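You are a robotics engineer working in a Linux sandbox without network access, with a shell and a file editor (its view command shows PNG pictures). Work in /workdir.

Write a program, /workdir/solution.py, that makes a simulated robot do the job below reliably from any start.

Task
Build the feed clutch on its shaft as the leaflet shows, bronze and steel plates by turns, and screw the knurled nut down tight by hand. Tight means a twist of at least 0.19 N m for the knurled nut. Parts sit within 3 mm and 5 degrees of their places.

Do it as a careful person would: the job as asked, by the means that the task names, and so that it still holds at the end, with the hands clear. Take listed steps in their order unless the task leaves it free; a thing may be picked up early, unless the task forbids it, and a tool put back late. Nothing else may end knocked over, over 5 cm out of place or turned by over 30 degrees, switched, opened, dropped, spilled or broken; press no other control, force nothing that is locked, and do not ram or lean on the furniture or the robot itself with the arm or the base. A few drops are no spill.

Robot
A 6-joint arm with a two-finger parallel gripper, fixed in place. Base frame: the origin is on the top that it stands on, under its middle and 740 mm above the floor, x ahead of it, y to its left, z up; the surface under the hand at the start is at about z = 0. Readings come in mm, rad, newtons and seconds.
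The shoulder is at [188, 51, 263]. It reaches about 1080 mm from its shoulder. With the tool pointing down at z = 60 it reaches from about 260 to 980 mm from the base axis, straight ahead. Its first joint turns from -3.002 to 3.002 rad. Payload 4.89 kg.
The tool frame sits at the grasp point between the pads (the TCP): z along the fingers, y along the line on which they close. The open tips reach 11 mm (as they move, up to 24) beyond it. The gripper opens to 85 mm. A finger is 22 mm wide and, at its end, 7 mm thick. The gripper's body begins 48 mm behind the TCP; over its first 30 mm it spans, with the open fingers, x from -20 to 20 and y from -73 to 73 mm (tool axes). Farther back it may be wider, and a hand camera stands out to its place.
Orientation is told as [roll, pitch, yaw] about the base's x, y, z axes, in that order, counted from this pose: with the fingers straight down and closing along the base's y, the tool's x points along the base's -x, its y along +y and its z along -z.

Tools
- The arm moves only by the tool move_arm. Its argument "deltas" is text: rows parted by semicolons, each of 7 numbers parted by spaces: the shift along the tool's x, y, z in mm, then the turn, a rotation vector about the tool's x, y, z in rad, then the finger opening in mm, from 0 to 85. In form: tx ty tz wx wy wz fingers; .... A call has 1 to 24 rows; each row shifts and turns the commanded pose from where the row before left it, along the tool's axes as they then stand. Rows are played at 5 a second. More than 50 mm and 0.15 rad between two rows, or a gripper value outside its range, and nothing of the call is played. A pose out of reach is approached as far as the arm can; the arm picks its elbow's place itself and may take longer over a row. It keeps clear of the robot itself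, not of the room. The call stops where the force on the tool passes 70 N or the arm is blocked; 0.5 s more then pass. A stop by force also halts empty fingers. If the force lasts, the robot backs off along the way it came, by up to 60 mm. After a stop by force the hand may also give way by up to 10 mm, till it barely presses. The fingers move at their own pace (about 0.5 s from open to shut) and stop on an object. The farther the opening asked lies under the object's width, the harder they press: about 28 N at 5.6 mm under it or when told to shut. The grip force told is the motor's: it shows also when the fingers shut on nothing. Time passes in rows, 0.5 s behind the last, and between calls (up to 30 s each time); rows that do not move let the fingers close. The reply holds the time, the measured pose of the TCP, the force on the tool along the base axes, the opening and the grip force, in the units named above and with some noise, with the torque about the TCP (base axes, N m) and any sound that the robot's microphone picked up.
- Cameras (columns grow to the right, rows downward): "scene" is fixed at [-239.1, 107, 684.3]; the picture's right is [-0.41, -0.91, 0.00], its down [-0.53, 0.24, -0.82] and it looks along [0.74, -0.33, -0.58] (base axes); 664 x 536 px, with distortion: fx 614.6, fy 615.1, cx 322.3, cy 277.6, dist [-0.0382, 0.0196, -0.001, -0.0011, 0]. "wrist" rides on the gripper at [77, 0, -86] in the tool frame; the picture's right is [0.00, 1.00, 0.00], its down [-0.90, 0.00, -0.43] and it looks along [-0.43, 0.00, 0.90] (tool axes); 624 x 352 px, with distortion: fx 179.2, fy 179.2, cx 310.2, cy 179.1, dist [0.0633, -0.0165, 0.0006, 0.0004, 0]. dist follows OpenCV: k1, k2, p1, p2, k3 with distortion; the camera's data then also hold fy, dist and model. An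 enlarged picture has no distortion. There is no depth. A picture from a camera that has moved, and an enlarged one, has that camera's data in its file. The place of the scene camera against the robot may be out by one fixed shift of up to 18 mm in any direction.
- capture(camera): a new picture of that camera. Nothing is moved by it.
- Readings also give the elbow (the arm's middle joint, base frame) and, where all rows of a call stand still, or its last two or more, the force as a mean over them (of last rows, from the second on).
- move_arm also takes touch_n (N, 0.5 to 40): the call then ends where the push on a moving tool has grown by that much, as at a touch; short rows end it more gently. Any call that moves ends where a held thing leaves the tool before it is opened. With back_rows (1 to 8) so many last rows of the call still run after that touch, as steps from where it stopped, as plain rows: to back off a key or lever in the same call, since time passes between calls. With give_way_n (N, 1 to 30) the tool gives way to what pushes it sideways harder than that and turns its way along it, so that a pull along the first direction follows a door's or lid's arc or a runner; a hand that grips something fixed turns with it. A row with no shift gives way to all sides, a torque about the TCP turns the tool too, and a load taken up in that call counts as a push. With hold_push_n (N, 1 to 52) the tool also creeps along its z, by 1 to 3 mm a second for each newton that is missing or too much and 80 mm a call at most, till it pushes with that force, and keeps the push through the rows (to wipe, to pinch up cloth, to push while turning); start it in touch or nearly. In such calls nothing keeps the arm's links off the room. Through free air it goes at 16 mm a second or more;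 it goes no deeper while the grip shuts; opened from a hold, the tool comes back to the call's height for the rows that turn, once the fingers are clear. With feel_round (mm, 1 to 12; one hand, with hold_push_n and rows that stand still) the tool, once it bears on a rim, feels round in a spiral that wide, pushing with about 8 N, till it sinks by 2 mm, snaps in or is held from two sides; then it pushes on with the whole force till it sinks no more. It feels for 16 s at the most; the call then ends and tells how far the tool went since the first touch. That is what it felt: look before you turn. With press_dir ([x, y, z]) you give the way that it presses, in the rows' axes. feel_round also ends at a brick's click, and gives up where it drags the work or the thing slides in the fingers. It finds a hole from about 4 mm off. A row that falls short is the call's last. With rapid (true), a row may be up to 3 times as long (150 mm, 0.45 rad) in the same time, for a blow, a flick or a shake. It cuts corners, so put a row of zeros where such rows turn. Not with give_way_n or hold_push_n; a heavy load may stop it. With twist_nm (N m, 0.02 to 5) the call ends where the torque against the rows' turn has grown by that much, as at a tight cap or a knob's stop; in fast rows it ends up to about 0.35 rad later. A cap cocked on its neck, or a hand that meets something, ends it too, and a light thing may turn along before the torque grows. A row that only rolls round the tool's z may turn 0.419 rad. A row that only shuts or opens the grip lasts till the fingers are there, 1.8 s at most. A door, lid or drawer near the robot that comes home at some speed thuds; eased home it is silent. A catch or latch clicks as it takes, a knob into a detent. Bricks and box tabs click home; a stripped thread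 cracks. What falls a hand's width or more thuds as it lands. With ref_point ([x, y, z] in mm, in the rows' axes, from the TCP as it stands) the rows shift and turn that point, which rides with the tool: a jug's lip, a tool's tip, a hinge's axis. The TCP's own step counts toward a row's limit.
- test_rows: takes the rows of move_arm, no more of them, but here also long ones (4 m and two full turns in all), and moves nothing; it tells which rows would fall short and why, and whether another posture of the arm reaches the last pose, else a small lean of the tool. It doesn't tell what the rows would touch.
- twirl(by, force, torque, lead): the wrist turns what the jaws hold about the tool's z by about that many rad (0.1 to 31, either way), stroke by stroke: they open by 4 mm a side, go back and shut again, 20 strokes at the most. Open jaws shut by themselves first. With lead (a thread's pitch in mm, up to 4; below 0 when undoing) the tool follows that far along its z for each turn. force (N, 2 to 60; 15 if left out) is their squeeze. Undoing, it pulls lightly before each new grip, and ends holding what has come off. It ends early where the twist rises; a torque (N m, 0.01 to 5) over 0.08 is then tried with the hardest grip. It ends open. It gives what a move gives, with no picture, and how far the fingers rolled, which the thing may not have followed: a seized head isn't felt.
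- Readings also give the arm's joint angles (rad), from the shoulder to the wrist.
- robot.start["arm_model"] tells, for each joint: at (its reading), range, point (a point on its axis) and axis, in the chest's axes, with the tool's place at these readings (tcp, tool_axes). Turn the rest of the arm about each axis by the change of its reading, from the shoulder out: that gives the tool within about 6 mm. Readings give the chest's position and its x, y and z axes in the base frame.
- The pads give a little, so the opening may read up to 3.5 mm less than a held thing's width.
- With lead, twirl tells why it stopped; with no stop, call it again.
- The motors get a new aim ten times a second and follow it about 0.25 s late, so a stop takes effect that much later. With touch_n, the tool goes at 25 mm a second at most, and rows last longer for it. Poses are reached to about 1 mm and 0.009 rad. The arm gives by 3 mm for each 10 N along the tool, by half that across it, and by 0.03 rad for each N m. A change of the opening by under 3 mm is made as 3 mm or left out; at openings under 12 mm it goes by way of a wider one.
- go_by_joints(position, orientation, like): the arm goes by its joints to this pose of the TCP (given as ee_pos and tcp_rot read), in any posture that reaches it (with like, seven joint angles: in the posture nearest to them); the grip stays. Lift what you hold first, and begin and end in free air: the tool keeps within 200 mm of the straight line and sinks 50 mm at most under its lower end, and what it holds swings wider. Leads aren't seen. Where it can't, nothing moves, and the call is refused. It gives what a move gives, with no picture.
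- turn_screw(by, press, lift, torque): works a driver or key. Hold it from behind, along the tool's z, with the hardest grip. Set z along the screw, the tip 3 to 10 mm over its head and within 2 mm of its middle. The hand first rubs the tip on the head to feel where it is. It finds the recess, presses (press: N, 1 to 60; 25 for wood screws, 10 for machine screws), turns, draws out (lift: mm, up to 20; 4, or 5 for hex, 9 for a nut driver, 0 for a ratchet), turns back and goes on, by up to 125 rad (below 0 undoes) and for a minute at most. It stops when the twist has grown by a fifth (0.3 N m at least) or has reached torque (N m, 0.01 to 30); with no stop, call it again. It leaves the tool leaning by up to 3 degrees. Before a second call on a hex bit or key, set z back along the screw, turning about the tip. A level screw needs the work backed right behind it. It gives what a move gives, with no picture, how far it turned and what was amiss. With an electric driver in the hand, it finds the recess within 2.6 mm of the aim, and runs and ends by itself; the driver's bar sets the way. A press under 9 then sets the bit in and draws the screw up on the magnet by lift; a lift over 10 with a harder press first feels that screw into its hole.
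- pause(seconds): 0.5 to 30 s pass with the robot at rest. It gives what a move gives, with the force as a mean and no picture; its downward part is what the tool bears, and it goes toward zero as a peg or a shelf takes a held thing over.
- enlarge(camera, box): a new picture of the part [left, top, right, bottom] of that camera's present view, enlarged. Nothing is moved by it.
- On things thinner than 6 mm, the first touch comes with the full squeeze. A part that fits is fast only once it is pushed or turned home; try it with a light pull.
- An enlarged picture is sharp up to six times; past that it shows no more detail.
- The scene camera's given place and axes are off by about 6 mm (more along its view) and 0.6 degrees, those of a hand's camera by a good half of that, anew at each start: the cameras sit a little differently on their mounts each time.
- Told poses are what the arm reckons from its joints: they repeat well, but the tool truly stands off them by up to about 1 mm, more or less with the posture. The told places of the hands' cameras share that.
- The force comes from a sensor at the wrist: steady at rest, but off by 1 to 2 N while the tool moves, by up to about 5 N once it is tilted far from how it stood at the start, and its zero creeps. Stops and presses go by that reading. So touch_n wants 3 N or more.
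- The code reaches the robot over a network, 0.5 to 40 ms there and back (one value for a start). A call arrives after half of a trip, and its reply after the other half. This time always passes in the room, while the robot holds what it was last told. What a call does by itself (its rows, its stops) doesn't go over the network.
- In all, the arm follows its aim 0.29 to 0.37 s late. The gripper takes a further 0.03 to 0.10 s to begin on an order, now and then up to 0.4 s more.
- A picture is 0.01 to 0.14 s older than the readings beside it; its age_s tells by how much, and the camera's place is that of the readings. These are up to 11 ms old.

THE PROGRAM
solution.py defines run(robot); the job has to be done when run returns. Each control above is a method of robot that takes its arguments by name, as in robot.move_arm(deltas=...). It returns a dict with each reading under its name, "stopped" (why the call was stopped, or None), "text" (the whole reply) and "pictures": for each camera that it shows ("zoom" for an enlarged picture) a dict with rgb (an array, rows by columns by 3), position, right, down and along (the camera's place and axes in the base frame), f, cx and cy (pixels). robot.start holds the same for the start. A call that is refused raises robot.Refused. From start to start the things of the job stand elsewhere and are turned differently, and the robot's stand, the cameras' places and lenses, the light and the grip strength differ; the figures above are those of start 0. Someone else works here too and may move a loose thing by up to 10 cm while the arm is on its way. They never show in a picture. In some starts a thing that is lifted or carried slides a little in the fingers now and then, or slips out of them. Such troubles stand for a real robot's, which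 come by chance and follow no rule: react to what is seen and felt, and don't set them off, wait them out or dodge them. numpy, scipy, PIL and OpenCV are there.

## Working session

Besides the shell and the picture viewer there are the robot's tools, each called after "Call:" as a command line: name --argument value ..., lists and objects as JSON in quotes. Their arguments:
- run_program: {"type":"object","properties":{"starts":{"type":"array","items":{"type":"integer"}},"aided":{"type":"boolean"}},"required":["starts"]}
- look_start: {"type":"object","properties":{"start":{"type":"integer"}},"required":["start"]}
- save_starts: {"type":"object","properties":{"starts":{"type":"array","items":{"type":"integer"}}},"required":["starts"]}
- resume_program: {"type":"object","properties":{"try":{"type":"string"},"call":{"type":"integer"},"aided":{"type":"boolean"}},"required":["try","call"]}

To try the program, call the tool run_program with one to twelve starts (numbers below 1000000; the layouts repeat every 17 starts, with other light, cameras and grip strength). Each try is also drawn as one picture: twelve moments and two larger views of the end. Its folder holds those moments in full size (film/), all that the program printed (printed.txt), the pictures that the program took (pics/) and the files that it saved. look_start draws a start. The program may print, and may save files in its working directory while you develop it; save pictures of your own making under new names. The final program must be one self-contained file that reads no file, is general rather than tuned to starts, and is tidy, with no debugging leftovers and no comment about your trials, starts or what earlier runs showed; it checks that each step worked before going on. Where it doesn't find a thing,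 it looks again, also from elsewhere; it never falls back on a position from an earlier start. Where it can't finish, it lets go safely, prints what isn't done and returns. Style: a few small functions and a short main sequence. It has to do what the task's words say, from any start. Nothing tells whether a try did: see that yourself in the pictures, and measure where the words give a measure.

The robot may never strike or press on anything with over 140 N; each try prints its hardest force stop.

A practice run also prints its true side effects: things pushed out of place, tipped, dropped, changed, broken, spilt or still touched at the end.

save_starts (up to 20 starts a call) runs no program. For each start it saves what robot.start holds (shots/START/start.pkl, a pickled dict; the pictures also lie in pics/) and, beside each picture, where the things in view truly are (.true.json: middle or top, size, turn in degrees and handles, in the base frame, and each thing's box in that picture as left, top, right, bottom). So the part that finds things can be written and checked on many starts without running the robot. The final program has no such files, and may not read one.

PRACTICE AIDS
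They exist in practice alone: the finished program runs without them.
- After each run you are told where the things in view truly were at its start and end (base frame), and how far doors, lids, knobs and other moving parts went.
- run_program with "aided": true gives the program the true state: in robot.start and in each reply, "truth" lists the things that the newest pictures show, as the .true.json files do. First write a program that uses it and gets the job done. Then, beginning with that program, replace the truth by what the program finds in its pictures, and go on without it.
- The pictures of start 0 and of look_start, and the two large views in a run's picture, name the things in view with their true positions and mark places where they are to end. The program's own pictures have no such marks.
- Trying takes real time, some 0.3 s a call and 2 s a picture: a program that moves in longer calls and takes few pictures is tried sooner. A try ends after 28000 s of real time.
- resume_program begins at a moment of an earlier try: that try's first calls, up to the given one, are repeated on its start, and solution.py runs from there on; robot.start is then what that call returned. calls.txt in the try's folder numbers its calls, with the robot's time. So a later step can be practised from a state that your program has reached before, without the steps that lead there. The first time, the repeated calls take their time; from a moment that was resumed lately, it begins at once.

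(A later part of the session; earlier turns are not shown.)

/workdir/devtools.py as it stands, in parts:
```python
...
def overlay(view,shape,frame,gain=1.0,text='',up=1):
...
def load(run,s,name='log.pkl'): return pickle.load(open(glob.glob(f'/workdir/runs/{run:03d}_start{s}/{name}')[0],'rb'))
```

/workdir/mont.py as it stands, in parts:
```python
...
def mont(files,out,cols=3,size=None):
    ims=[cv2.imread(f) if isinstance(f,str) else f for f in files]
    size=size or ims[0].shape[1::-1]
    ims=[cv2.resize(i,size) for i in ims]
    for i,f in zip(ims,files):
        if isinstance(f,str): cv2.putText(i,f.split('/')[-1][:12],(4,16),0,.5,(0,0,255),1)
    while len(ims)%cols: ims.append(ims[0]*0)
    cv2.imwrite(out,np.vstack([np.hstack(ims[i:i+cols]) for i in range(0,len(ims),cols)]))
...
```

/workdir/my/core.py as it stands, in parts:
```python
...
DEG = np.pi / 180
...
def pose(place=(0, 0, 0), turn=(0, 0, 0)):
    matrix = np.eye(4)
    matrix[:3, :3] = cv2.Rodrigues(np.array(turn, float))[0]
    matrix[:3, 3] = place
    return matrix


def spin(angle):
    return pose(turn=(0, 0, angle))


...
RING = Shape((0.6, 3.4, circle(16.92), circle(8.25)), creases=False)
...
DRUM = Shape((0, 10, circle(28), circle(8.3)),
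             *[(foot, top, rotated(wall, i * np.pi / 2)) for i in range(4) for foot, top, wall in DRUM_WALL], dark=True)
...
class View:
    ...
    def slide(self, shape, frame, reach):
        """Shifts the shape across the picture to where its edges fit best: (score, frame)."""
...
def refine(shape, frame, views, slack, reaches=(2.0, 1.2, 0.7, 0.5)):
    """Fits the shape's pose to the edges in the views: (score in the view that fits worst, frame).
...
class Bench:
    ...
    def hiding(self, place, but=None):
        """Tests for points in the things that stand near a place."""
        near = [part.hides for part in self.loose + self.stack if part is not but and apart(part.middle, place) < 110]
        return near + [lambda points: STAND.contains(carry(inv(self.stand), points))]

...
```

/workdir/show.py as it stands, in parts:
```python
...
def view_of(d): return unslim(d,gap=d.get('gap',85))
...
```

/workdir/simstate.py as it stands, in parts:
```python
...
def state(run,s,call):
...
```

```bash
cd /workdir && cat src/f_bench.py src/g_survey.py; cat dev_head.py; cat resume.py tr.sh
```

```text
class Bench:
    """What is known of the things on the bench."""

    PEDESTAL = 24.0

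    def __init__(self):
        self.stand, self.grey = None, None
        self.boards, self.leaflet, self.pegs = [], [], []
        self.loose, self.stack = [], []
        self.fallen = set()      # the kinds of part that may lie any way up
        self.doubts = []         # places where a part was looked for in vain
        self.searches = 0        # how often the bench was searched in vain
        self.unchecked = False   # the next part may be on the shaft already
        self.tight = False

    def missing(self):
        """The parts that are neither on the shaft nor known to lie anywhere."""
        return Counter(ORDER[len(self.stack):]) - Counter(part.kind for part in self.loose)

    def due(self):
        return ORDER[len(self.stack)]

    def next_part(self):
        """Of the loose parts of the kind that is due, the one that lies flattest and nearest."""
        parts = [part for part in self.loose if part.kind is self.due()]
        return min(parts, key=lambda part: apart(part.middle, self.stand[:3, 3]) + 900 * tilt_of(part.frame), default=None)

    def seat(self, count=None):
        """Where the next part belongs, or the one that follows so many."""
        return raised(self.stand, SHAFT_SEAT + sum(part.kind.rise for part in self.stack[:count]))

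    def floors(self):
        plates = [Block(raised(board, 7), (134, 124, 7), 6) for board in self.boards]
        return plates + ([] if self.stand is None else [Block(raised(self.stand, 6), (54, 36, 6), 6)])

    def fixtures(self):
        return [*ROBOT_FOOT, *self.leaflet, *self.pegs]

    def shaft(self):
        if self.stand is None:
            return []
        bolts = [post(self.stand @ pose((x, y, 0)), 7, 19) for x, y in product((-48, 48), (-30, 30))]
        return [post(self.stand, 22, 27), post(self.stand, 8, SHAFT_TOP + 2), *bolts]

    def built(self):
        """The parts on the shaft. The hub's flange lies within the drum, so only its splines count."""
        return [post(part.frame, 15, HUB.height) if part.kind is SPLINED_HUB else part.block(0) for part in self.stack]

    def obstacles(self, but=None, floors=True):
        parts = [part.block() for part in self.loose if part is not but] + self.built()
        return self.fixtures() + self.shaft() + parts + ([TABLE, *self.floors()] if floors else [])

    def under_fingers(self, kind):
        """What the fingertips may only just clear. The lugs of bronze plates are held outside the drum."""
        return [TABLE, *self.floors(), *([] if kind is BRONZE_PLATE else self.built())]

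    def hiding(self, place, but=None):
        """Tests for points in the things that stand near a place."""
        near = [part.hides for part in self.loose + self.stack if part is not but and apart(part.middle, place) < 110]
        return near + [lambda points: STAND.contains(carry(inv(self.stand), points))]

    def occupied(self, place):
        return any(apart(part.middle, place) < part.kind.shape.radius + 14 for part in self.loose)

    def add(self, part):
        """Notes a loose part, and the peg that it sits on."""
        self.loose.append(part)
        known = any(apart(peg.frame[:3, 3], part.middle) < 15 for peg in self.pegs)
        if abs(part.frame[2, 3] - self.PEDESTAL) < 1 and not known:
            self.pegs.append(post(at_height(part.frame, 0), part.kind.shape.radius - 3, 30))

    def supports(self, kind, place, doubt):
        """The heights on which a part may rest at a place that is known to within `doubt`."""
        gaps = [(floor.distance(place, level=True), 2 * floor.half[2]) for floor in self.floors()]
        heights = [top for gap, top in gaps if gap < doubt] + [0.0] * all(gap > -doubt for gap, _ in gaps)
        return heights + [self.PEDESTAL] * (kind.shape.height < 6 and BOARD.height in heights)

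    def rested(self, kind, frame, eye, highest=False):
        """The pose shifted along the line of sight till the part rests on the nearest or the highest support."""
        if kind.reversible and tilt_of(frame) > np.pi / 2:
            frame = frame @ pose(kind.shape.height * UP, (np.pi, 0, 0))
        if tilt_of(frame) < 8 * DEG:
            frame, lowest = upright(frame), frame[:3, 3]
        else:
            frame = frame @ spin(0 if kind.folds else np.arctan2(frame[2, 1], frame[2, 0]))
            lowest, highest = min(carry(frame, kind.shape.rims), key=lambda point: point[2]), False
        drops = np.array(self.supports(kind, lowest, 4)) - lowest[2]
        sight = frame[:3, 3] - eye
        return pose(sight / sight[2] * (max(drops) if highest else drops[np.abs(drops - 2).argmin()])) @ frame

    def tilts(self, kind, place):
        """The tilts in degrees at which a part may have come to rest about a place."""
        shape, fallen = kind.shape, kind in self.fallen
        props = [abs(floor.distance(place, level=True)) for floor in self.floors()]
        if fallen:
            props += [block.distance(place, level=True) for block in self.pegs + self.fixtures() + self.shaft()]
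            props += [part.block().distance(place, level=True) for part in self.loose if apart(part.middle, place) > 12]
        propped = min(props) < shape.radius + 12
        if shape.height < 6:
            return [15, 40] * bool(fallen and propped)
        return [18, 30, 45] * bool(propped) + ([90] if kind.reversible else [90, 110, 180]) * fallen

    def postures(self, kind, place):
        """Poses in which a part may lie about a place: the flat ones and the others."""
        shape = kind.shape
        turns = np.arange(0, 2 * np.pi / kind.folds, 12 * DEG)[:8] if kind.folds else [0]
        heights = self.supports(kind, place, 20)
        flat, leaning = [pose((*place[:2], z), (0, 0, turn)) for z in heights for turn in turns], []
        for tilt, way, turn in product(self.tilts(kind, place), range(0, 360, 30), turns[::2]):
            frame = pose(place, heading(way * DEG) * tilt * DEG) @ pose(-UP * shape.height / 2, (0, 0, turn))
            leaning.append(raised(frame, min(heights) - carry(frame, shape.rims)[:, 2].min()))
        return flat, leaning

    def looks_right(self, kind, frame, view):
        """Whether the part has its kind's colour, allowing for shadow, sheen and glare that washes it out."""
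        shade = view.shade_of(kind.shape, frame) - self.grey
        gains = (1, 1.6) if shade[0] > 0.55 else (1,)
        return max(kind.suits(shade * (1, gain, gain), shadow=0.3, sheen=0.6) for gain in gains) > 0.25

    def locate(self, part, *views):
        """Fits a part to one or two views, near where it is thought to lie: (score, part)."""
        kind, place = part.kind, part.middle
        flat, leaning = self.postures(kind, place)
        score, frame = fit_in_views(kind, flat, views, (9, 9, 9, 1e-4, 1e-4, 0.3))
        if leaning:
            other, tilted = fit_in_views(kind, [*leaning, part.frame], views, (9, 9, 3, 0.2, 0.2, 0.3))
            likely = any(abs(tilt_of(tilted) / DEG - tilt) < 20 for tilt in self.tilts(kind, place))
            if other > score + 0.04 and tilt_of(tilted) > 8 * DEG and likely:
                score, frame = other, tilted
        score *= self.looks_right(kind, frame, views[0])
        return score, Part(kind, self.rested(kind, frame, views[0].eye, highest=len(views) == 1))

    def forget(self, kind):
        """Gives up where the parts of a kind were thought to be."""
        self.loose = [part for part in self.loose if part.kind is not kind]
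        self.fallen.add(kind)

    def out_of_sight(self, points, eye, margin=10):
        """Which points on the bench lie in or behind fixed things, or far from the job."""
        rays = points[..., None, :] + np.linspace(0, 0.7, 30)[:, None] * (eye - points)[..., None, :]
        blocks = (*ROBOT_FOOT, *self.leaflet, post(self.stand, 22 if self.stack else 0, self.seat()[2, 3] + 30))
        hidden = np.min([block.distance(rays).min(-1) for block in blocks], 0) < margin
        near_job = np.min([floor.distance(points, level=True) for floor in self.floors()], 0) < 230
        return hidden | ~near_job


def leaflet_blocks(edge):
    """The two leaves of the standing leaflet and the wall behind it, from the frame of its lower front edge."""
    front = edge @ pose(turn=(60 * DEG, 0, 0)) @ pose((0, 158, -4))
    back = edge @ pose((0, 220, 0), (104 * DEG, 0, 0)) @ pose((0, 140, 0))
    wall = Block(edge @ pose((0, 290, 500)), (900, 100, 500))
    return [Block(front, (211, 158, 4), margin=2), Block(back, (211, 140, 4), margin=10), wall]


# ------------------------------------------------------------ looking about

def visit(arm, bench, place, yaw):
    """Brings the open hand, pointing down, as near to the place as there is room for."""
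    shifts = sorted(product(range(-300, 301, 30), range(-300, 301, 30), (0, 70)), key=norm)
    for near in np.array_split(shifts, range(20, len(shifts), 100)):
        tools = np.stack([looking_down(place + shift, yaw) for shift in near])
        free = (clearance(tools, hand_balls(85), bench.obstacles()) > 25) & (posture(tools)[0] > 8)
        if free.any():
            arm.opening = 85.0
            return arm.travel(tools[free.argmax()], bench.obstacles())
    raise Setback("a place to look from is out of reach")


def find_stand(arm, bench):
    """Finds the blue plate with the shaft, going round the robot if the first pictures do not show it."""
    views = [View(picture) for picture in arm.robot.start["pictures"].values()]
    for bearing in (0, -50, 50, -100, 100, -150, 150):
        for guess in stand_guesses(views)[:2]:
            place = guess[:3, 3]
            if not 250 < apart(place, AXIS) < 900:
                continue
            visit(arm, bench, place + 400 * UP, bearing_of(place))
            view = arm.close_up(place + 50 * UP, 130)
            turned = [guess @ spin(turn) for turn in np.arange(0, np.pi, 8 * DEG)]
            score, frame = search(STAND, turned, view, 50, (20, 20, 3, 0.01, 0.01, 0.2))
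            if score > 0.3:
                return upright(frame)
        visit(arm, bench, AXIS + 520 * heading(bearing * DEG) + 420 * UP, bearing * DEG)
        views = arm.panorama()
    raise Setback("the shaft is nowhere to be seen")


def calibrate(views, stand):
    """Fits the camera's seat on the hand and the stand's pose together: (mount error, stand)."""
    def unpack(values):
        return pose(values[:3], values[3:6]), pose((*values[6:8], 0), (0, 0, values[8]))

    def misses(values):
        error, frame = unpack(values)
        parts = [np.arctan(v.misfit(m, frame, v.told @ error)) * np.sqrt(m[3]) for v, m in zip(views, matches)]
        return np.concatenate([*parts, values[:3] / 3, values[3:6] / 0.007])

    frames = [search(STAND, [stand], view, 14, (9, 9, 9, 0.02, 0.02, 0.1))[1] for view in views]
    values = np.r_[np.zeros(6), stand[:2, 3], yaw_of(stand)]
    for reach in (1.0, 1.0, 0.7):
        matches = [view.match(STAND, frame, reach) for view, frame in zip(views, frames)]
        values = least_squares(misses, values, x_scale=[1, 1, 1, 0.01, 0.01, 0.01, 1, 1, 0.01]).x
        error, stand = unpack(values)
        frames = [stand] * len(views)
        for view in views:
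            view.camera = view.told @ error
    return error, stand


def find_furniture(bench, views):
    """Finds the two parts boards and the leaflet."""
    centre = bench.stand[:3, 3]
    plan = Plan(centre, 640, 4, BOARD.height)
    boards = plan.oblongs(plan.blend(views, woody), 280, 260, 0.4)[:2]
    bench.boards = [refine(BOARD, board, views, (6, 6, 0.1, 0.001, 0.001, 0.05), (6, 4, 2))[1] for _, board in boards]
    plan = Plan(centre, 520, 4, 0)
    paper = plan.blend(views, lambda colours: np.clip(colours[..., 0] / 0.5, 0, 1))
    sheets = plan.oblongs(paper, 420, 60, 0.45, within=340, open_back=True)
    trace('furniture', None, boards=[(round(float(a), 2), b[:2, 3]) for a, b in boards], sheets=[(round(float(a), 2), b[:2, 3], round(yaw_of(b) / DEG)) for a, b in sheets])
    if len(boards) < 2 or not sheets:
        bench.searches += 1
        raise Setback("the parts boards or the leaflet are not to be seen")
    bench.leaflet = leaflet_blocks(sheets[0][1] @ pose((0, -30, 0)))


def study_stand(arm, bench):
    """Looks at the stand from all sides and two heights, and learns the bench and the camera from that."""
    stand = find_stand(arm, bench)
    place = stand[:3, 3] * (1, 1, 0)
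    rolls = (np.array([-135, -45, 45, 135]) + (0, -20, 20)[bench.searches % 3]) * DEG
    close, wide = [], []
    for yaw, aside in zip(bearing_of(place) + rolls, (-80, -80, 80, 80)):
        visit(arm, bench, place + 340 * UP + aside * heading(bearing_of(place) + np.pi / 2), yaw)
        close.append(arm.close_up(place + 50 * UP, 100))
        wide += arm.panorama()
    arm.mount_error, bench.stand = calibrate(close, stand)
    for view in wide:
        view.camera = view.told @ arm.mount_error
        trace('wide', view)
    bench.grey = np.percentile([bench_grey(shades(view.rgb[::4, ::4])) for view in wide], 35, axis=0)
    find_furniture(bench, wide)
    place = bench.stand[:3, 3]
    for yaw in bearing_of(place) + rolls[::-1]:
        visit(arm, bench, place + 170 * UP, yaw)
        close += [arm.close_up(place + 12 * UP, 75), arm.close_up(place + 110 * UP, 30)]
    arm.mount_error, bench.stand = calibrate(close, bench.stand)
    for view in close:
        trace('cal', view, stand=bench.stand)


def lookouts(bench):
    """Places and headings from which the bench is searched, first along the row of boards, then beside it.

    Each new search turns the camera on, and every other one is made from lower down.
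    """
    first, second = (board[:3, 3] for board in bench.boards)
    row = unit((second - first) * (1, 1, 0))
    row *= np.sign(row @ (first + second - 2 * AXIS)) or 1
    yaw, height = np.arctan2(row[1], row[0]) + 100 * DEG * bench.searches, (330, 220)[bench.searches % 2]
    for aside, turn in ((0, 0), (130, 0.6), (-130, -0.6)):
        for along in (-450, -150, 150, 450)[::-1 if aside > 0 else 1]:
            place = (first + second) / 2 + along * row + aside * np.cross(UP, row)
            yield np.r_[place[:2], height], yaw + turn


def identify(arm, bench):
    """Yields the missing parts that show from where the tool is: (score, part)."""
    seen = []
    for view in arm.panorama():
        plan = Plan(view.eye, 400, 2.5, 22)
        hidden = bench.out_of_sight(plan.points[::3, ::3], view.eye).repeat(3, 0).repeat(3, 1)
        seen += sightings(view, plan, set(bench.missing()), hidden[:len(plan.points), :len(plan.points)])
    seen.sort(key=lambda sighting: -sighting[0])
    while seen:
        place = seen[0][2]
        here = {kind: at for _, kind, at in seen[::-1] if apart(at, place) < 25}
        seen = [sighting for sighting in seen if apart(sighting[2], place) >= 25]
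        doubtful = sum(apart(doubt, place) < 25 for doubt in bench.doubts) > 1
        if bench.occupied(place) or doubtful or here.keys().isdisjoint(bench.missing()):
            continue
        view = arm.close_up(place, 55, bench.hiding(place))
        fits = [bench.locate(Part(kind, pose(at - UP * kind.shape.height / 2)), view) for kind, at in here.items()]
        trace('fit', view, here=here, fits=fits)
        score, part = max(fits, key=lambda fit: fit[0])
        if score > 0.3 and not bench.out_of_sight(part.middle, view.eye, margin=0):
            yield score, part


def survey(arm, bench):
    """Looks for the parts whose places are not known. A poor fit counts only if no good one turns up."""
    here, poor = (arm.tool[:3, 3] * (1, 1, 0) + 300 * UP, yaw_of(arm.tool @ TOOL_DOWN)), []
    for place, yaw in [here] * bool(bench.fallen) + list(lookouts(bench)):
        visit(arm, bench, place, yaw)
        for score, part in identify(arm, bench):
            if score > 0.45:
                bench.add(part)
            else:
                poor.append((score, part))
        if not bench.missing():
            break
    for _, part in sorted(poor, key=lambda fit: -fit[0]):
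        if part.kind in bench.missing() and not bench.occupied(part.middle):
            bench.add(part)
    trace('survey', None, missing=[k.name for k in bench.missing().elements()])
    if bench.next_part() is None:
        bench.doubts, bench.loose, bench.unchecked = [], [], True
        bench.searches += 1
        raise Setback(f"the {bench.due().name} is nowhere to be seen")


import pickle, time, traceback, base64, types
LOG = []
RESUME = None
np.set_printoptions(suppress=True, precision=2, linewidth=200)
KINDS = {k.name: k for k in ORDER}
def slim(v):
    return None if v is None else dict(rgb=cv2.imencode('.jpg', v.rgb.astype(np.uint8), [1, 97])[1], told=v.told, camera=v.camera, f=v.focal, c=v.centre, tool=v.tool, gap=v.gap)
def plain(x):
    if isinstance(x, Part): return (x.kind.name, x.frame.copy())
    if isinstance(x, Exception): return str(x)
    if isinstance(x, dict): return {getattr(k, 'name', k): plain(v) for k, v in x.items()}
    if isinstance(x, (list, tuple)): return [plain(v) for v in x]
    return x
def freeze(x):
    if isinstance(x, Part): return ('Part', x.kind.name, x.frame.copy())
    if isinstance(x, Kind): return ('Kind', x.name)
    if isinstance(x, Block): return ('Block', x.frame, x.half, x.rounding, x.margin)
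    if isinstance(x, set): return ('set', [k.name for k in x])
    if isinstance(x, list): return [freeze(v) for v in x]
    return x
def thaw(x):
    if isinstance(x, tuple) and x and isinstance(x[0], str) and x[0] == 'set': return {KINDS[n] for n in x[1]}
    if isinstance(x, tuple) and x and isinstance(x[0], str): return Part(KINDS[x[1]], x[2]) if x[0] == 'Part' else KINDS[x[1]] if x[0] == 'Kind' else Block(*x[1:])
    if isinstance(x, list): return [thaw(v) for v in x]
    return x
STATE = {}
def snapshot():
    arm, bench = STATE['arm'], STATE['bench']
    a = {k: freeze(v) for k, v in vars(arm).items() if k not in ('robot', 'lens')}
    a['lens'] = dict(f=arm.lens['f'], cx=arm.lens['cx'], cy=arm.lens['cy'], shape=arm.lens['rgb'].shape)
    return dict(arm=a, bench={k: freeze(v) for k, v in vars(bench).items()}, calls=STATE['calls'])
def trace(tag, view, **data):
    if data.pop('state', False): LOG.append(('state', None, snapshot(), STATE['calls']))
    LOG.append((tag, slim(view), plain(data), STATE['calls']))
    if tag in ('wide', 'fit', 'cal'): return
    def show(v):
        if isinstance(v, Part): return '%s %s yaw %.1f tilt %.1f' % (v.kind.name, v.frame[:3, 3].round(1), yaw_of(v.frame) / DEG, tilt_of(v.frame) / DEG)
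        if isinstance(v, np.ndarray) and v.shape == (4, 4): return '%s' % v[:3, 3].round(1)
        if isinstance(v, (float, np.floating)): return '%.2f' % v
        return str(v)
    STATE['out'].write('%d %s %s\n' % (STATE['calls'], tag, ' '.join('%s=%s' % (k, show(v)) for k, v in data.items()))); STATE['out'].flush()
def trace_step(arm, bench):
    LOG.append(('state', None, snapshot(), STATE['calls']))
def instrument(robot):
    STATE.update(calls=0, out=open('trace.txt', 'w'))
    orig = Arm.picture
    def pic(self, *a):
        v = orig(self, *a); v.tool = self.tool.copy(); v.gap = self.gap; return v
    Arm.picture = pic
    for name in ('move_arm', 'enlarge', 'twirl', 'pause', 'test_rows', 'capture'):
        def wrap(f, name=name):
            def g(**k):
                r = f(**k); STATE['calls'] += 1; STATE['reply'] = r
                extra = [l for l in r['text'].split('\n') if not l.startswith(('t:', 'ee_pos', 'tcp_rot', 'joint', 'elbow', 'chest', 'finger_', 'contact_force', 'mean force', 'ft_torque'))]
                extra = [l for l in extra if l and 'changed by as much as was asked' not in l and 'hardest press of' not in l and 'stops so far' not in l]
                if name != 'enlarge' and extra:
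                    STATE['out'].write('%d   ! %s t=%.0f F=%s gap=%s %s\n' % (STATE['calls'], name, r['t'], r['contact_force'], r['finger_gap'], ' | '.join(extra)))
                return r
            return g
        setattr(robot, name, wrap(getattr(robot, name)))
def trace_begin(robot, arm, bench):
    STATE.update(arm=arm, bench=bench)
    if RESUME:
        for k, v in RESUME['arm'].items():
            if k != 'lens': setattr(arm, k, thaw(v))
        for k, v in RESUME['bench'].items(): setattr(bench, k, thaw(v))
        STATE['calls'] = RESUME['calls']
    return arm, bench
real_run = run
def experiment(robot): real_run(robot)
def run(robot):
    instrument(robot)
    if RESUME:
        lens = dict(RESUME['arm']['lens']); lens['rgb'] = np.zeros(lens['shape'], np.uint8)
        robot.start['pictures'] = dict(wrist=lens)
    try:
        experiment(robot)
    except BaseException:
        traceback.print_exc()
    STATE['out'].write('cpu %.0f\n' % time.process_time()); STATE['out'].flush()
    pickle.dump(LOG, open('log.pkl', 'wb'))
import sys,glob,pickle,base64,os
run,call=int(sys.argv[1]),int(sys.argv[2]); d=glob.glob(f'runs/{run:03d}_start{sys.argv[3] if len(sys.argv)>3 and sys.argv[3].isdigit() else "*"}')[0]
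S=[x for t,_,x,c in pickle.load(open(d+'/log.pkl','rb')) if t=='state' and c<=call][-1]
open('my/resume_tail.py','w').write('RESUME = pickle.loads(base64.b64decode(%r))\n'%base64.b64encode(pickle.dumps(S)))
os.system('./build.sh dev_head.py my/resume_tail.py '+' '.join(a for a in sys.argv[3:] if a.endswith('.py')))
print(d,'call',S['calls'],'stack',len(S['bench']['stack']),'held',S['arm']['held'] and S['arm']['held'][1])
#!/bin/bash
# tr.sh RUN START [grep -v pattern]
grep -v "${3:- far \| near \| drum score}" /workdir/runs/$(printf %03d $1)_start$2/trace.txt | sed 's/  */ /g; s/\[ /[/g' | cut -c1-${W:-190}
```

```bash
cd /workdir && W=170 ./tr.sh 34 33 zzz | awk '$1>=75 && $1<=200' | head -90
```

```text
77 gripped gap=33.90 off=[0.1 0.55 0.61] lean=8.00
80 held score=0.88 part=thrust ring [569.8 -323.4 147.2] yaw -15.6 tilt 1.1 expected=[569.4 -323.6 147.2]
82 lowered short=0.62 at=[0.08 0.64 67.61]
86 seated score=0.68 part=thrust ring [568.9 -324.8 34.6] yaw 179.8 tilt 0.1 off=[-0.02 0.05 0.56]
88 far score=0.59 part=clutch drum [601.2 -406.9 0. ] yaw 8.5 tilt 0.0
90 near score=0.54 part=clutch drum [601. -406.9 0. ] yaw 8.5 tilt 0.0
93 gripped gap=61.50 off=[0.13 -0.26 0.35] lean=0.00
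96 held score=0.53 part=clutch drum [568.6 -324.8 145.5] yaw -0.2 tilt 0.1 expected=[569. -324.7 145.9]
99 lowered short=0.88 at=[0.09 0.18 43.88]
103 seated score=0.45 part=clutch drum [568.9 -324.9 38. ] yaw 179.8 tilt 0.4 off=[-0.07 -0.1 0.03]
105 far score=0.62 part=splined hub [835.7 -536.6 0. ] yaw 58.0 tilt 0.0
107 near score=0.55 part=splined hub [835.9 -535.4 0. ] yaw 58.1 tilt 0.0
110 gripped gap=30.00 off=[0.26 0.3 0.11] lean=16.00
113 held score=0.57 part=splined hub [566.8 -326. 143.8] yaw 2.3 tilt 0.3 expected=[568.1 -325.6 145.6]
115 lowered short=49.33 at=[0.05 0.02 110.31]
116 pressed turn=0 short=40.73
117 lowered short=26.33 at=[0.44 0.16 87.3 ]
118 pressed turn=0 short=21.83
119 lowered short=0.03 at=[0.53 0.51 60.99]
123 seated score=0.53 part=splined hub [568.9 -324.8 47.8] yaw 178.7 tilt 0.7 off=[-0.02 0.03 -0.23]
123 drum score=0.28 yaw=-128.71
125 far score=0.83 part=bronze plate [735.2 -197.7 24. ] yaw 84.4 tilt 0.0
127 near score=0.83 part=bronze plate [735.2 -197.5 24. ] yaw 84.4 tilt 0.0
130 gripped gap=60.90 off=[0.08 -0.45 -0.15] lean=0.00
133 held score=0.86 part=bronze plate [568.5 -325.1 146.2] yaw 141.1 tilt 1.2 expected=[568.8 -325.3 145.8]
135 lowered short=13.77 at=[-0.78 -0.57 86.27]
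136 pressed turn=0 short=13.57
137 pressed turn=3 short=13.27
138 pressed turn=-6 short=13.27
139 pressed turn=10 short=13.37
140 pressed turn=-14 short=13.37
141 pressed turn=7 short=13.27
145 seated score=0.75 part=bronze plate [568.3 -325.5 85.5] yaw -129.2 tilt 0.5 off=[-0.68 -0.7 33.47]
149 lowered short=4.71 at=None
150 pressed turn=0 short=4.71
151 pressed turn=3 short=4.71
152 pressed turn=-6 short=4.71
153 pressed turn=10 short=4.71
154 pressed turn=-14 short=4.61
155 pressed turn=7 short=4.71
161 lowered short=4.41 at=None
162 pressed turn=0 short=4.51
163 pressed turn=3 short=4.51
164 pressed turn=-6 short=4.51
165 pressed turn=10 short=4.51
166 pressed turn=-14 short=4.51
167 pressed turn=7 short=4.51
173 lowered short=4.51 at=None
174 pressed turn=0 short=4.61
175 pressed turn=3 short=4.51
176 pressed turn=-6 short=4.61
177 pressed turn=10 short=4.61
178 pressed turn=-14 short=4.61
179 pressed turn=7 short=4.61
182 seated score=0.71 part=bronze plate [568.6 -324.8 85.8] yaw -129.1 tilt 0.7 off=[-0.36 0.04 33.76]
188 lowered short=4.81 at=None
189 pressed turn=0 short=4.81
190 pressed turn=3 short=4.51
191 pressed turn=-6 short=4.41
192 pressed turn=10 short=4.41
193 pressed turn=-14 short=4.41
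194 pressed turn=7 short=4.51
```

```bash
cd /workdir && W=150 ./tr.sh 34 33 zzz | grep -v "pressed\|lowered" | awk '$1>=140' | awk 'NR%6==1' | head -30; echo; W=150 ./tr.sh 34 33 zzz | grep "drum score"; cat show.py | head -40; cat simstate.py
```

```text
145 seated score=0.75 part=bronze plate [568.3 -325.5 85.5] yaw -129.2 tilt 0.5 off=[-0.68 -0.7 33.47]
379 seated score=0.73 part=bronze plate [569.7 -325. 86.2] yaw -127.2 tilt 0.3 off=[0.75 -0.13 34.19]
616 seated score=0.73 part=bronze plate [569.4 -325.2 85.8] yaw -133.3 tilt 0.7 off=[0.43 -0.34 33.75]
859 seated score=0.72 part=bronze plate [568.8 -325.3 85.9] yaw -129.5 tilt 0.4 off=[-0.12 -0.44 33.93]
1093 seated score=0.70 part=bronze plate [569.4 -325.6 86.2] yaw -133.0 tilt 0.9 off=[0.43 -0.75 34.16]
1332 seated score=0.71 part=bronze plate [569.1 -325.6 85.8] yaw -131.9 tilt 0.5 off=[0.15 -0.72 33.79]
1581 seated score=0.73 part=bronze plate [568.8 -325.5 85.8] yaw -122.1 tilt 1.1 off=[-0.17 -0.63 33.85]
1819 seated score=0.73 part=bronze plate [569.5 -325.7 85.7] yaw -126.3 tilt 0.5 off=[0.54 -0.83 33.73]
2054 seated score=0.71 part=bronze plate [568.5 -325.1 85.9] yaw -126.0 tilt 0.3 off=[-0.45 -0.24 33.91]
2110 seated score=0.69 part=steel plate [569. -325.3 55.8] yaw 177.8 tilt 0.2 off=[0.07 -0.47 0.32]
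2126 seated score=0.72 part=bronze plate [568.9 -324.5 58.2] yaw -125.9 tilt 0.4 off=[-0.1 0.31 -0.13]
2142 drum score=0.50 yaw=-122.98
2162 far score=0.75 part=steel plate [346.3 -236.6 24. ] yaw 53.1 tilt 0.0
2178 far score=0.83 part=bronze plate [909.2 -304.7 24. ] yaw 2.4 tilt 0.0
2198 near score=0.78 part=steel plate [255. -239.6 24. ] yaw 27.0 tilt 0.0
2214 near score=0.85 part=bronze plate [918.1 -215.4 24. ] yaw 68.4 tilt 0.0
2236 gripped gap=50.10 off=[-0.21 -0.15 0.05] lean=0.00
2268 held score=0.70 part=clutch spring [570. -325.4 146.3] yaw 45.8 tilt 0.9 expected=[568.6 -324.6 147.1]
2291 seated score=0.88 part=spring collar [568.9 -325. 117.4] yaw 179.9 tilt 0.6 off=[-0.02 -0.15 0.7 ]
2306 pulled at=[0.95 0.29 132.53] caught=True F=[6.5, -3.0, -3.4]
2319 twist twist=0.23
2325 twist twist=0.34

123 drum score=0.28 yaw=-128.71
2110 drum score=0.43 yaw=-126.20
2142 drum score=0.50 yaw=-122.98
2176 drum score=0.57 yaw=-123.08
2210 drum score=0.52 yaw=-123.14
from devtools import *
KINDS={k.name:k for k in ORDER}
def entries(run,s): return load(run,s)
def view_of(d): return unslim(d,gap=d.get('gap',85))
def show(run,s,tags,lo=0,hi=10**6,cols=3,size=None,gain=1.4,raw=False):
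    ims=[]
    for tag,d,x,call in load(run,s):
        if tag in tags and lo<=call<=hi and d is not None:
            v=view_of(d)
            if 'fits' in x: x=dict(zip(('score','part'),max(x['fits'],key=lambda f:f[0])))
            if 'part' in x and x['part'] and not raw: ims.append(overlay(v,KINDS[x['part'][0]].shape,x['part'][1],gain,'%d %s %.2f'%(call,tag,x.get('score',0))))
            else: ims.append(overlay(v,RING,pose((0,0,9999)),gain,'%d %s'%(call,tag)))
    mont(ims[:24],'my/a.png',min(cols,len(ims)),size)
if __name__=='__main__':
    a=sys.argv; o=dict(x.split('=') for x in a[4:])
    c=int(o.get('cols',3))
    show(int(a[1]),int(a[2]),a[3].split(','),int(o.get('lo',0)),int(o.get('hi',1e6)),c,(468,262) if c>3 else None,float(o.get('gain',1.4)),'raw' in o)
from show import *
exec(open('dev_head.py').read().split('STATE = {}')[0])
import core
core.trace=lambda *a,**k:None
class A(Arm):
    def __init__(s): s.played=[]; s.failures=[]
    def play(s,tools,**o):
        s.played+=list(tools); s.tool=s.aim=tools[-1]; return True
def state(run,s,call):
    S=[x for t,_,x,c in load(run,s) if t=='state' and c<=call][-1]
    b=Bench(); a=A()
    for k,v in S['bench'].items(): setattr(b,k,thaw(v))
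    for k,v in S['arm'].items():
        if k!='lens': setattr(a,k,thaw(v))
    if not isinstance(b.fallen,set): b.fallen=set()
    return a,b
```

```bash
cd /workdir && grep -h "drum score" runs/03[0-4]_start*/trace.txt | sed 's/.*score=//' | awk '{print int($1*20)/20}' | sort -n | uniq -c; for d in runs/03[3-4]_start*; do echo -n "$d: "; grep -h "seated.*clutch drum" $d/trace.txt | sed 's/.*yaw \([-0-9.]*\).*/\1/' | tr '\n' ' '; echo -n "| "; grep -h "drum score" $d/trace.txt | head -6 | sed 's/.*score=//; s/ yaw=/:/' | tr '\n' ' '; echo; done
```

```text
      1 0.25
      2 0.35
     12 0.4
     21 0.45
     58 0.5
     36 0.55
      5 0.6
      4 0.65
runs/033_start17: 0.5 | 0.58:0.26 0.52:0.12 0.55:0.28 0.54:0.35 0.51:-0.06 
runs/033_start18: 178.8 | 0.50:178.45 0.57:178.42 0.58:178.32 0.50:178.66 0.56:178.61 
runs/033_start19: 179.7 | 0.61:179.44 0.66:179.30 0.61:179.29 0.51:178.97 0.59:179.26 
runs/033_start20: -179.5 | 0.53:-179.71 0.56:-179.68 0.60:-179.54 0.50:-179.46 0.57:-177.91 
runs/033_start21: 1.7 | 0.49:1.99 0.43:2.00 0.55:1.83 0.43:1.81 0.51:1.84 
runs/033_start22: 0.7 | 0.44:0.68 0.45:0.44 0.50:0.51 0.48:0.01 0.52:0.07 
runs/033_start23: -1.2 | 0.42:-0.89 0.55:-1.09 0.46:-1.10 0.51:-1.24 0.46:-1.40 
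runs/033_start25: 0.7 | 0.45:-0.86 0.54:-1.30 0.57:-1.22 0.54:-1.07 0.52:-1.12 
runs/033_start27: -179.2 | 
runs/033_start30: -179.4 | 0.50:-179.50 0.52:-179.47 0.49:-179.37 0.52:-179.44 0.49:-179.43 
runs/034_start24: 0.4 | 0.56:0.23 0.52:0.09 0.50:0.16 0.54:0.32 0.54:0.77 
runs/034_start26: -179.2 | 0.50:-179.27 0.51:-179.26 0.55:-179.35 0.51:-179.63 0.51:-179.11 
runs/034_start28: 179.9 | 0.57:-179.96 0.56:179.82 0.56:179.85 0.48:179.84 0.50:179.84 
runs/034_start29: -179.2 | 0.54:-179.69 0.52:-179.64 0.55:-179.35 0.56:-179.46 0.53:-179.45 
runs/034_start31: 0.7 | 0.36:0.34 0.49:0.20 0.44:0.92 0.41:0.74 0.41:0.60 
runs/034_start32: 134.0 | 0.46:133.56 0.52:132.89 0.51:133.30 0.48:133.04 0.43:132.86 
runs/034_start33: 179.8 | 0.28:-128.71 0.43:-126.20 0.50:-122.98 0.57:-123.08 0.52:-123.14 
runs/034_start38: -179.0 | 0.57:-179.25 0.52:-179.18 0.57:-179.04 0.51:-179.01 0.58:-179.27 
runs/034_start42: -179.8 | 0.52:-179.91 0.48:-179.63 0.54:-179.51 0.49:-179.61 0.52:-179.76 0.65:-179.59 
runs/034_start44: 179.6 | 0.42:179.39 0.52:179.49 0.58:-179.89 0.44:-179.51 
```

```bash
cd /workdir && cat > my/t50.py <<'EOF'
import sys; sys.path.insert(0,'.')
from show import *
L=[e for e in load(34,33) if e[0]=='seated' and e[3] in (103,123,145,182,2110)]
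ims=[]
for tag,d,x,call in L:
    v=view_of(d)
    ims.append(overlay(v,RING,pose((0,0,9999)),1.6,'%d'%call))
v=view_of([e for e in L if e[3]==123][0][1])
ims.append(overlay(v,DRUM,pose((568.9,-324.8,38),(0,0,-128.7*DEG)),1.6,'-128'))
mont(ims,'my/a.png',3,None)
EOF
python3 my/t50.py
```

```text
(no output)
```

View /workdir/my/a.png

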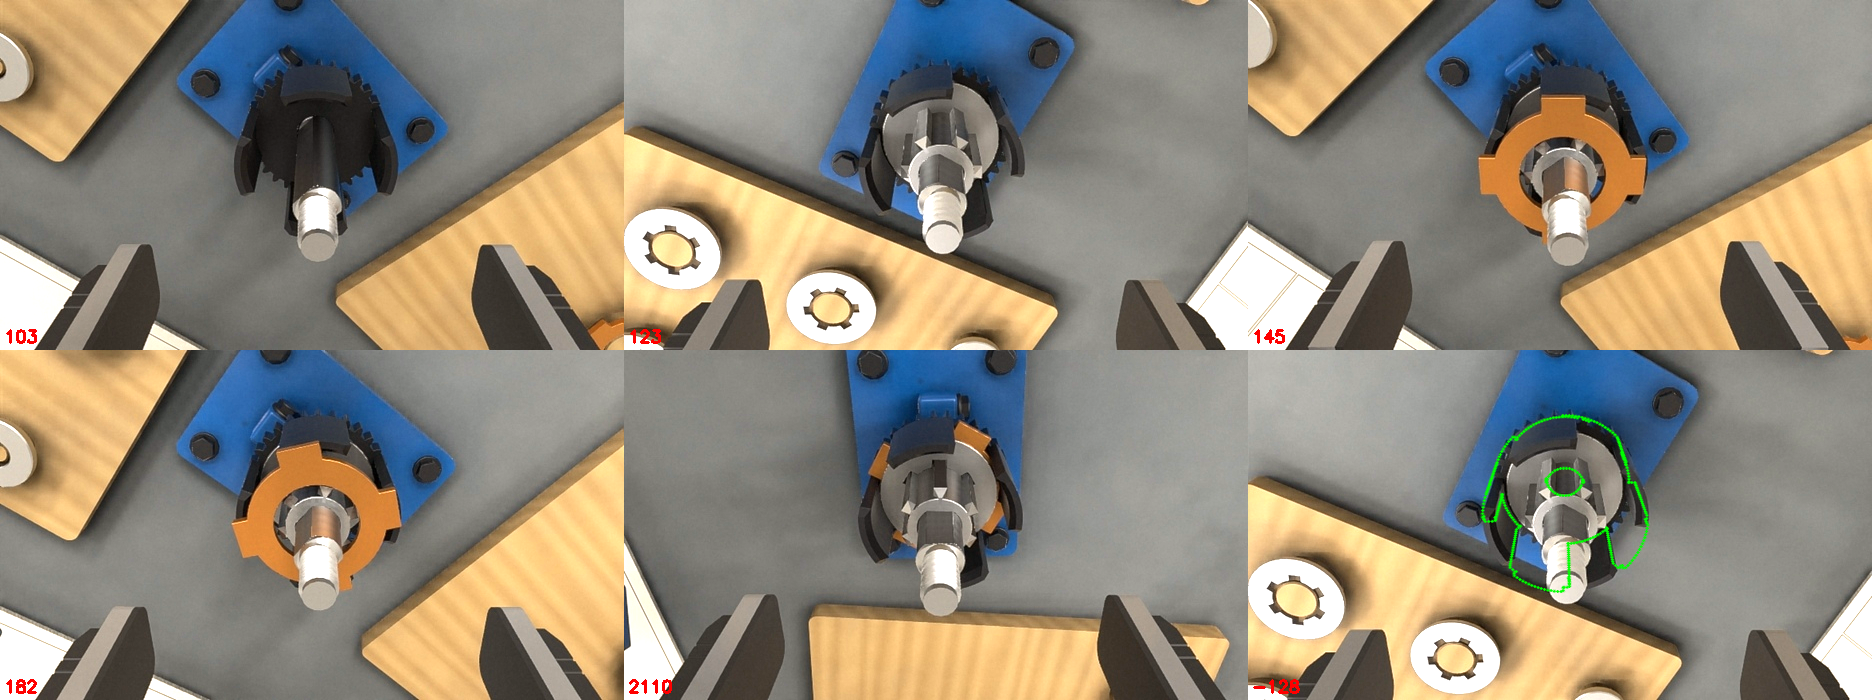

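```bash
cd /workdir && cat > my/t51.py <<'EOF'
import sys; sys.path.insert(0,'.')
from simstate import *
for run,s,call in ((34,33,123),(34,31,None),(34,44,None),(33,23,None)):
    L=load(run,s)
    if call is None: call=[e[3] for e in L if e[0]=='drum'][0]
    d=[e for e in L if e[0]=='seated' and e[3]<=call][-1][1]
    a,b=state(run,s,call+1)
    v=view_of(d); drum=b.stack[1]
    v.blockers=v.blockers[:1]+b.hiding(drum.middle,but=drum)
    base=b.stand@pose((0,0,38))
    print(s,[(t,round(v.slide(DRUM,base@spin(t*DEG),0)[0],2),round(refine(DRUM,base@spin(t*DEG),[v],(0.3, 0.3, 1, 0.001, 0.001, 0.1))[0],2)) for t in range(0,90,10)])
EOF
python3 my/t51.py | sed 's/np.float[0-9]*//g'; W=150 ./tr.sh 34 44 zzz | grep -v "pressed\| far \| near " | awk '$1>=250' | head -60
```

```text
33 [(0, (0.77), (0.45)), (10, (0.61), (0.28)), (20, (0.67), (0.31)), (30, (0.66), (0.27)), (40, (0.65), (0.23)), (50, (0.68), (0.2)), (60, (0.6), (0.16)), (70, (0.61), (0.23)), (80, (0.61), (0.29))]
31 [(0, (0.73), (0.35)), (10, (0.61), (0.26)), (20, (0.62), (0.26)), (30, (0.62), (0.27)), (40, (0.6), (0.21)), (50, (0.62), (0.21)), (60, (0.55), (0.16)), (70, (0.58), (0.2)), (80, (0.52), (0.24))]
44 [(0, (0.76), (0.4)), (10, (0.49), (0.22)), (20, (0.58), (0.21)), (30, (0.57), (0.18)), (40, (0.64), (0.21)), (50, (0.62), (0.2)), (60, (0.66), (0.25)), (70, (0.61), (0.24)), (80, (0.6), (0.23))]
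23 [(0, (0.69), (0.39)), (10, (0.59), (0.28)), (20, (0.55), (0.27)), (30, (0.62), (0.32)), (40, (0.62), (0.28)), (50, (0.63), (0.27)), (60, (0.61), (0.23)), (70, (0.58), (0.23)), (80, (0.62), (0.29))]
252 gripped gap=60.80 off=[-0.4 0.21 -0.45] lean=0.00
255 held score=0.82 part=bronze plate [569.6 -325.4 145.3] yaw 0.2 tilt 1.5 expected=[570.1 -324. 146.3]
257 lowered short=-0.73 at=[-0.66 -0.08 70.67]
261 seated score=0.66 part=bronze plate [569.4 -324.5 71.5] yaw -179.7 tilt 0.2 off=[-0.73 0.09 0.62]
268 gripped gap=50.00 off=[-0.32 0.12 0.07] lean=8.00
270 ! move_arm t=357 F=[1.5, -0.2, 0.5] gap=0.0 heard: thud | stopped in row 18: the held thing left the tool; the commanded pose is now the measured 
271 setback why=the steel plate slipped out of the fingers
276 survey missing=[]
285 gripped gap=50.00 off=[-0.16 0.07 0.4 ] lean=0.00
286 ! move_arm t=375 F=[0.8, -0.5, -0.7] gap=16.6 stopped in row 1: the held thing left the tool; the commanded pose is now the measured one
287 setback why=the steel plate slipped out of the fingers
294 survey missing=[]
303 gripped gap=50.00 off=[0.04 -0.02 0. ] lean=0.00
306 held score=0.66 part=steel plate [570.4 -324.1 145.3] yaw -5.6 tilt 0.6 expected=[569.7 -324. 145.8]
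308 ! move_arm t=400 F=[0.1, -0.4, -0.3] gap=11.2 stopped in row 8: the held thing left the tool; the commanded pose is now the measured one
309 setback why=the steel plate slipped out of the fingers
312 seated score=0.44 part=steel plate [569.8 -324. 83.5] yaw 169.9 tilt 20.5 off=[-0.33 0.58 9.14]
315 lowered short=9.66 at=None
327 lowered short=9.56 at=None
338 lowered short=9.56 at=None
347 seated score=0.25 part=steel plate [570.4 -324.7 73.7] yaw 173.9 tilt 0.1 off=[0.26 -0.13 -0.65]
349 seated score=0.48 part=steel plate [568.8 -324.7 84. ] yaw -134.0 tilt 18.5 off=[-1.4 -0.11 9.61]
352 lowered short=9.71 at=None
363 lowered short=9.71 at=None
374 lowered short=9.51 at=None
383 seated score=0.49 part=steel plate [570. -322.9 94. ] yaw 169.1 tilt 15.4 off=[-0.15 1.64 19.65]
386 lowered short=9.81 at=None
398 lowered short=9.61 at=None
410 lowered short=9.51 at=None
419 seated score=0.24 part=steel plate [570.5 -324.7 74.2] yaw 174.8 tilt 0.1 off=[0.3 -0.1 -0.19]
421 seated score=0.44 part=steel plate [568.9 -324.4 85.3] yaw -136.0 tilt 16.4 off=[-1.25 0.23 10.9 ]
424 lowered short=9.58 at=None
436 lowered short=9.68 at=None
447 lowered short=9.68 at=None
456 seated score=0.28 part=steel plate [570.5 -324.7 73.1] yaw 175.6 tilt 0.1 off=[0.32 -0.13 -1.3 ]
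458 seated score=0.42 part=steel plate [569.2 -324.7 82.2] yaw 168.4 tilt 19.4 off=[-1. -0.1 7.8]
463 lowered short=9.41 at=None
476 lowered short=9.51 at=None
487 lowered short=9.71 at=None
496 seated score=0.24 part=steel plate [570.4 -324.7 74.3] yaw 174.5 tilt 0.1 off=[0.22 -0.12 -0.15]
498 seated score=0.42 part=steel plate [569.9 -324.4 80.8] yaw -139.8 tilt 18.0 off=[-0.29 0.23 6.4 ]
501 lowered short=9.61 at=None
514 lowered short=9.61 at=None
525 lowered short=9.51 at=None
534 seated score=0.52 part=steel plate [568.1 -324.4 92.9] yaw -143.5 tilt 15.8 off=[-2.04 0.21 18.47]
539 lowered short=9.56 at=None
550 lowered short=9.66 at=None
561 lowered short=9.56 at=None
570 seated score=0.38 part=steel plate [568.6 -323.6 85.9] yaw -141.6 tilt 19.8 off=[-1.51 0.99 11.51]
573 lowered short=9.48 at=None
584 lowered short=9.48 at=None
597 lowered short=9.68 at=None
606 seated score=0.26 part=steel plate [569.8 -324.3 95.6] yaw -167.8 tilt 22.6 off=[-0.33 0.3 21.18]
608 seated score=0.39 part=steel plate [570. -324.3 75.9] yaw -170.9 tilt 20.2 off=[-0.17 0.29 1.53]
611 lowered short=9.58 at=None
624 lowered short=9.58 at=None
634 lowered short=9.58 at=None
643 seated score=0.44 part=steel plate [569.6 -325.3 77. ] yaw 174.1 tilt 20.1 off=[-0.51 -0.73 2.59]
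649 lowered short=9.58 at=None
662 lowered short=9.38 at=None
```

```bash
cd /workdir && python3 show.py 34 44 seated lo=310 hi=460 cols=3 raw=1 gain=1.2
```

```text
(no output)
```

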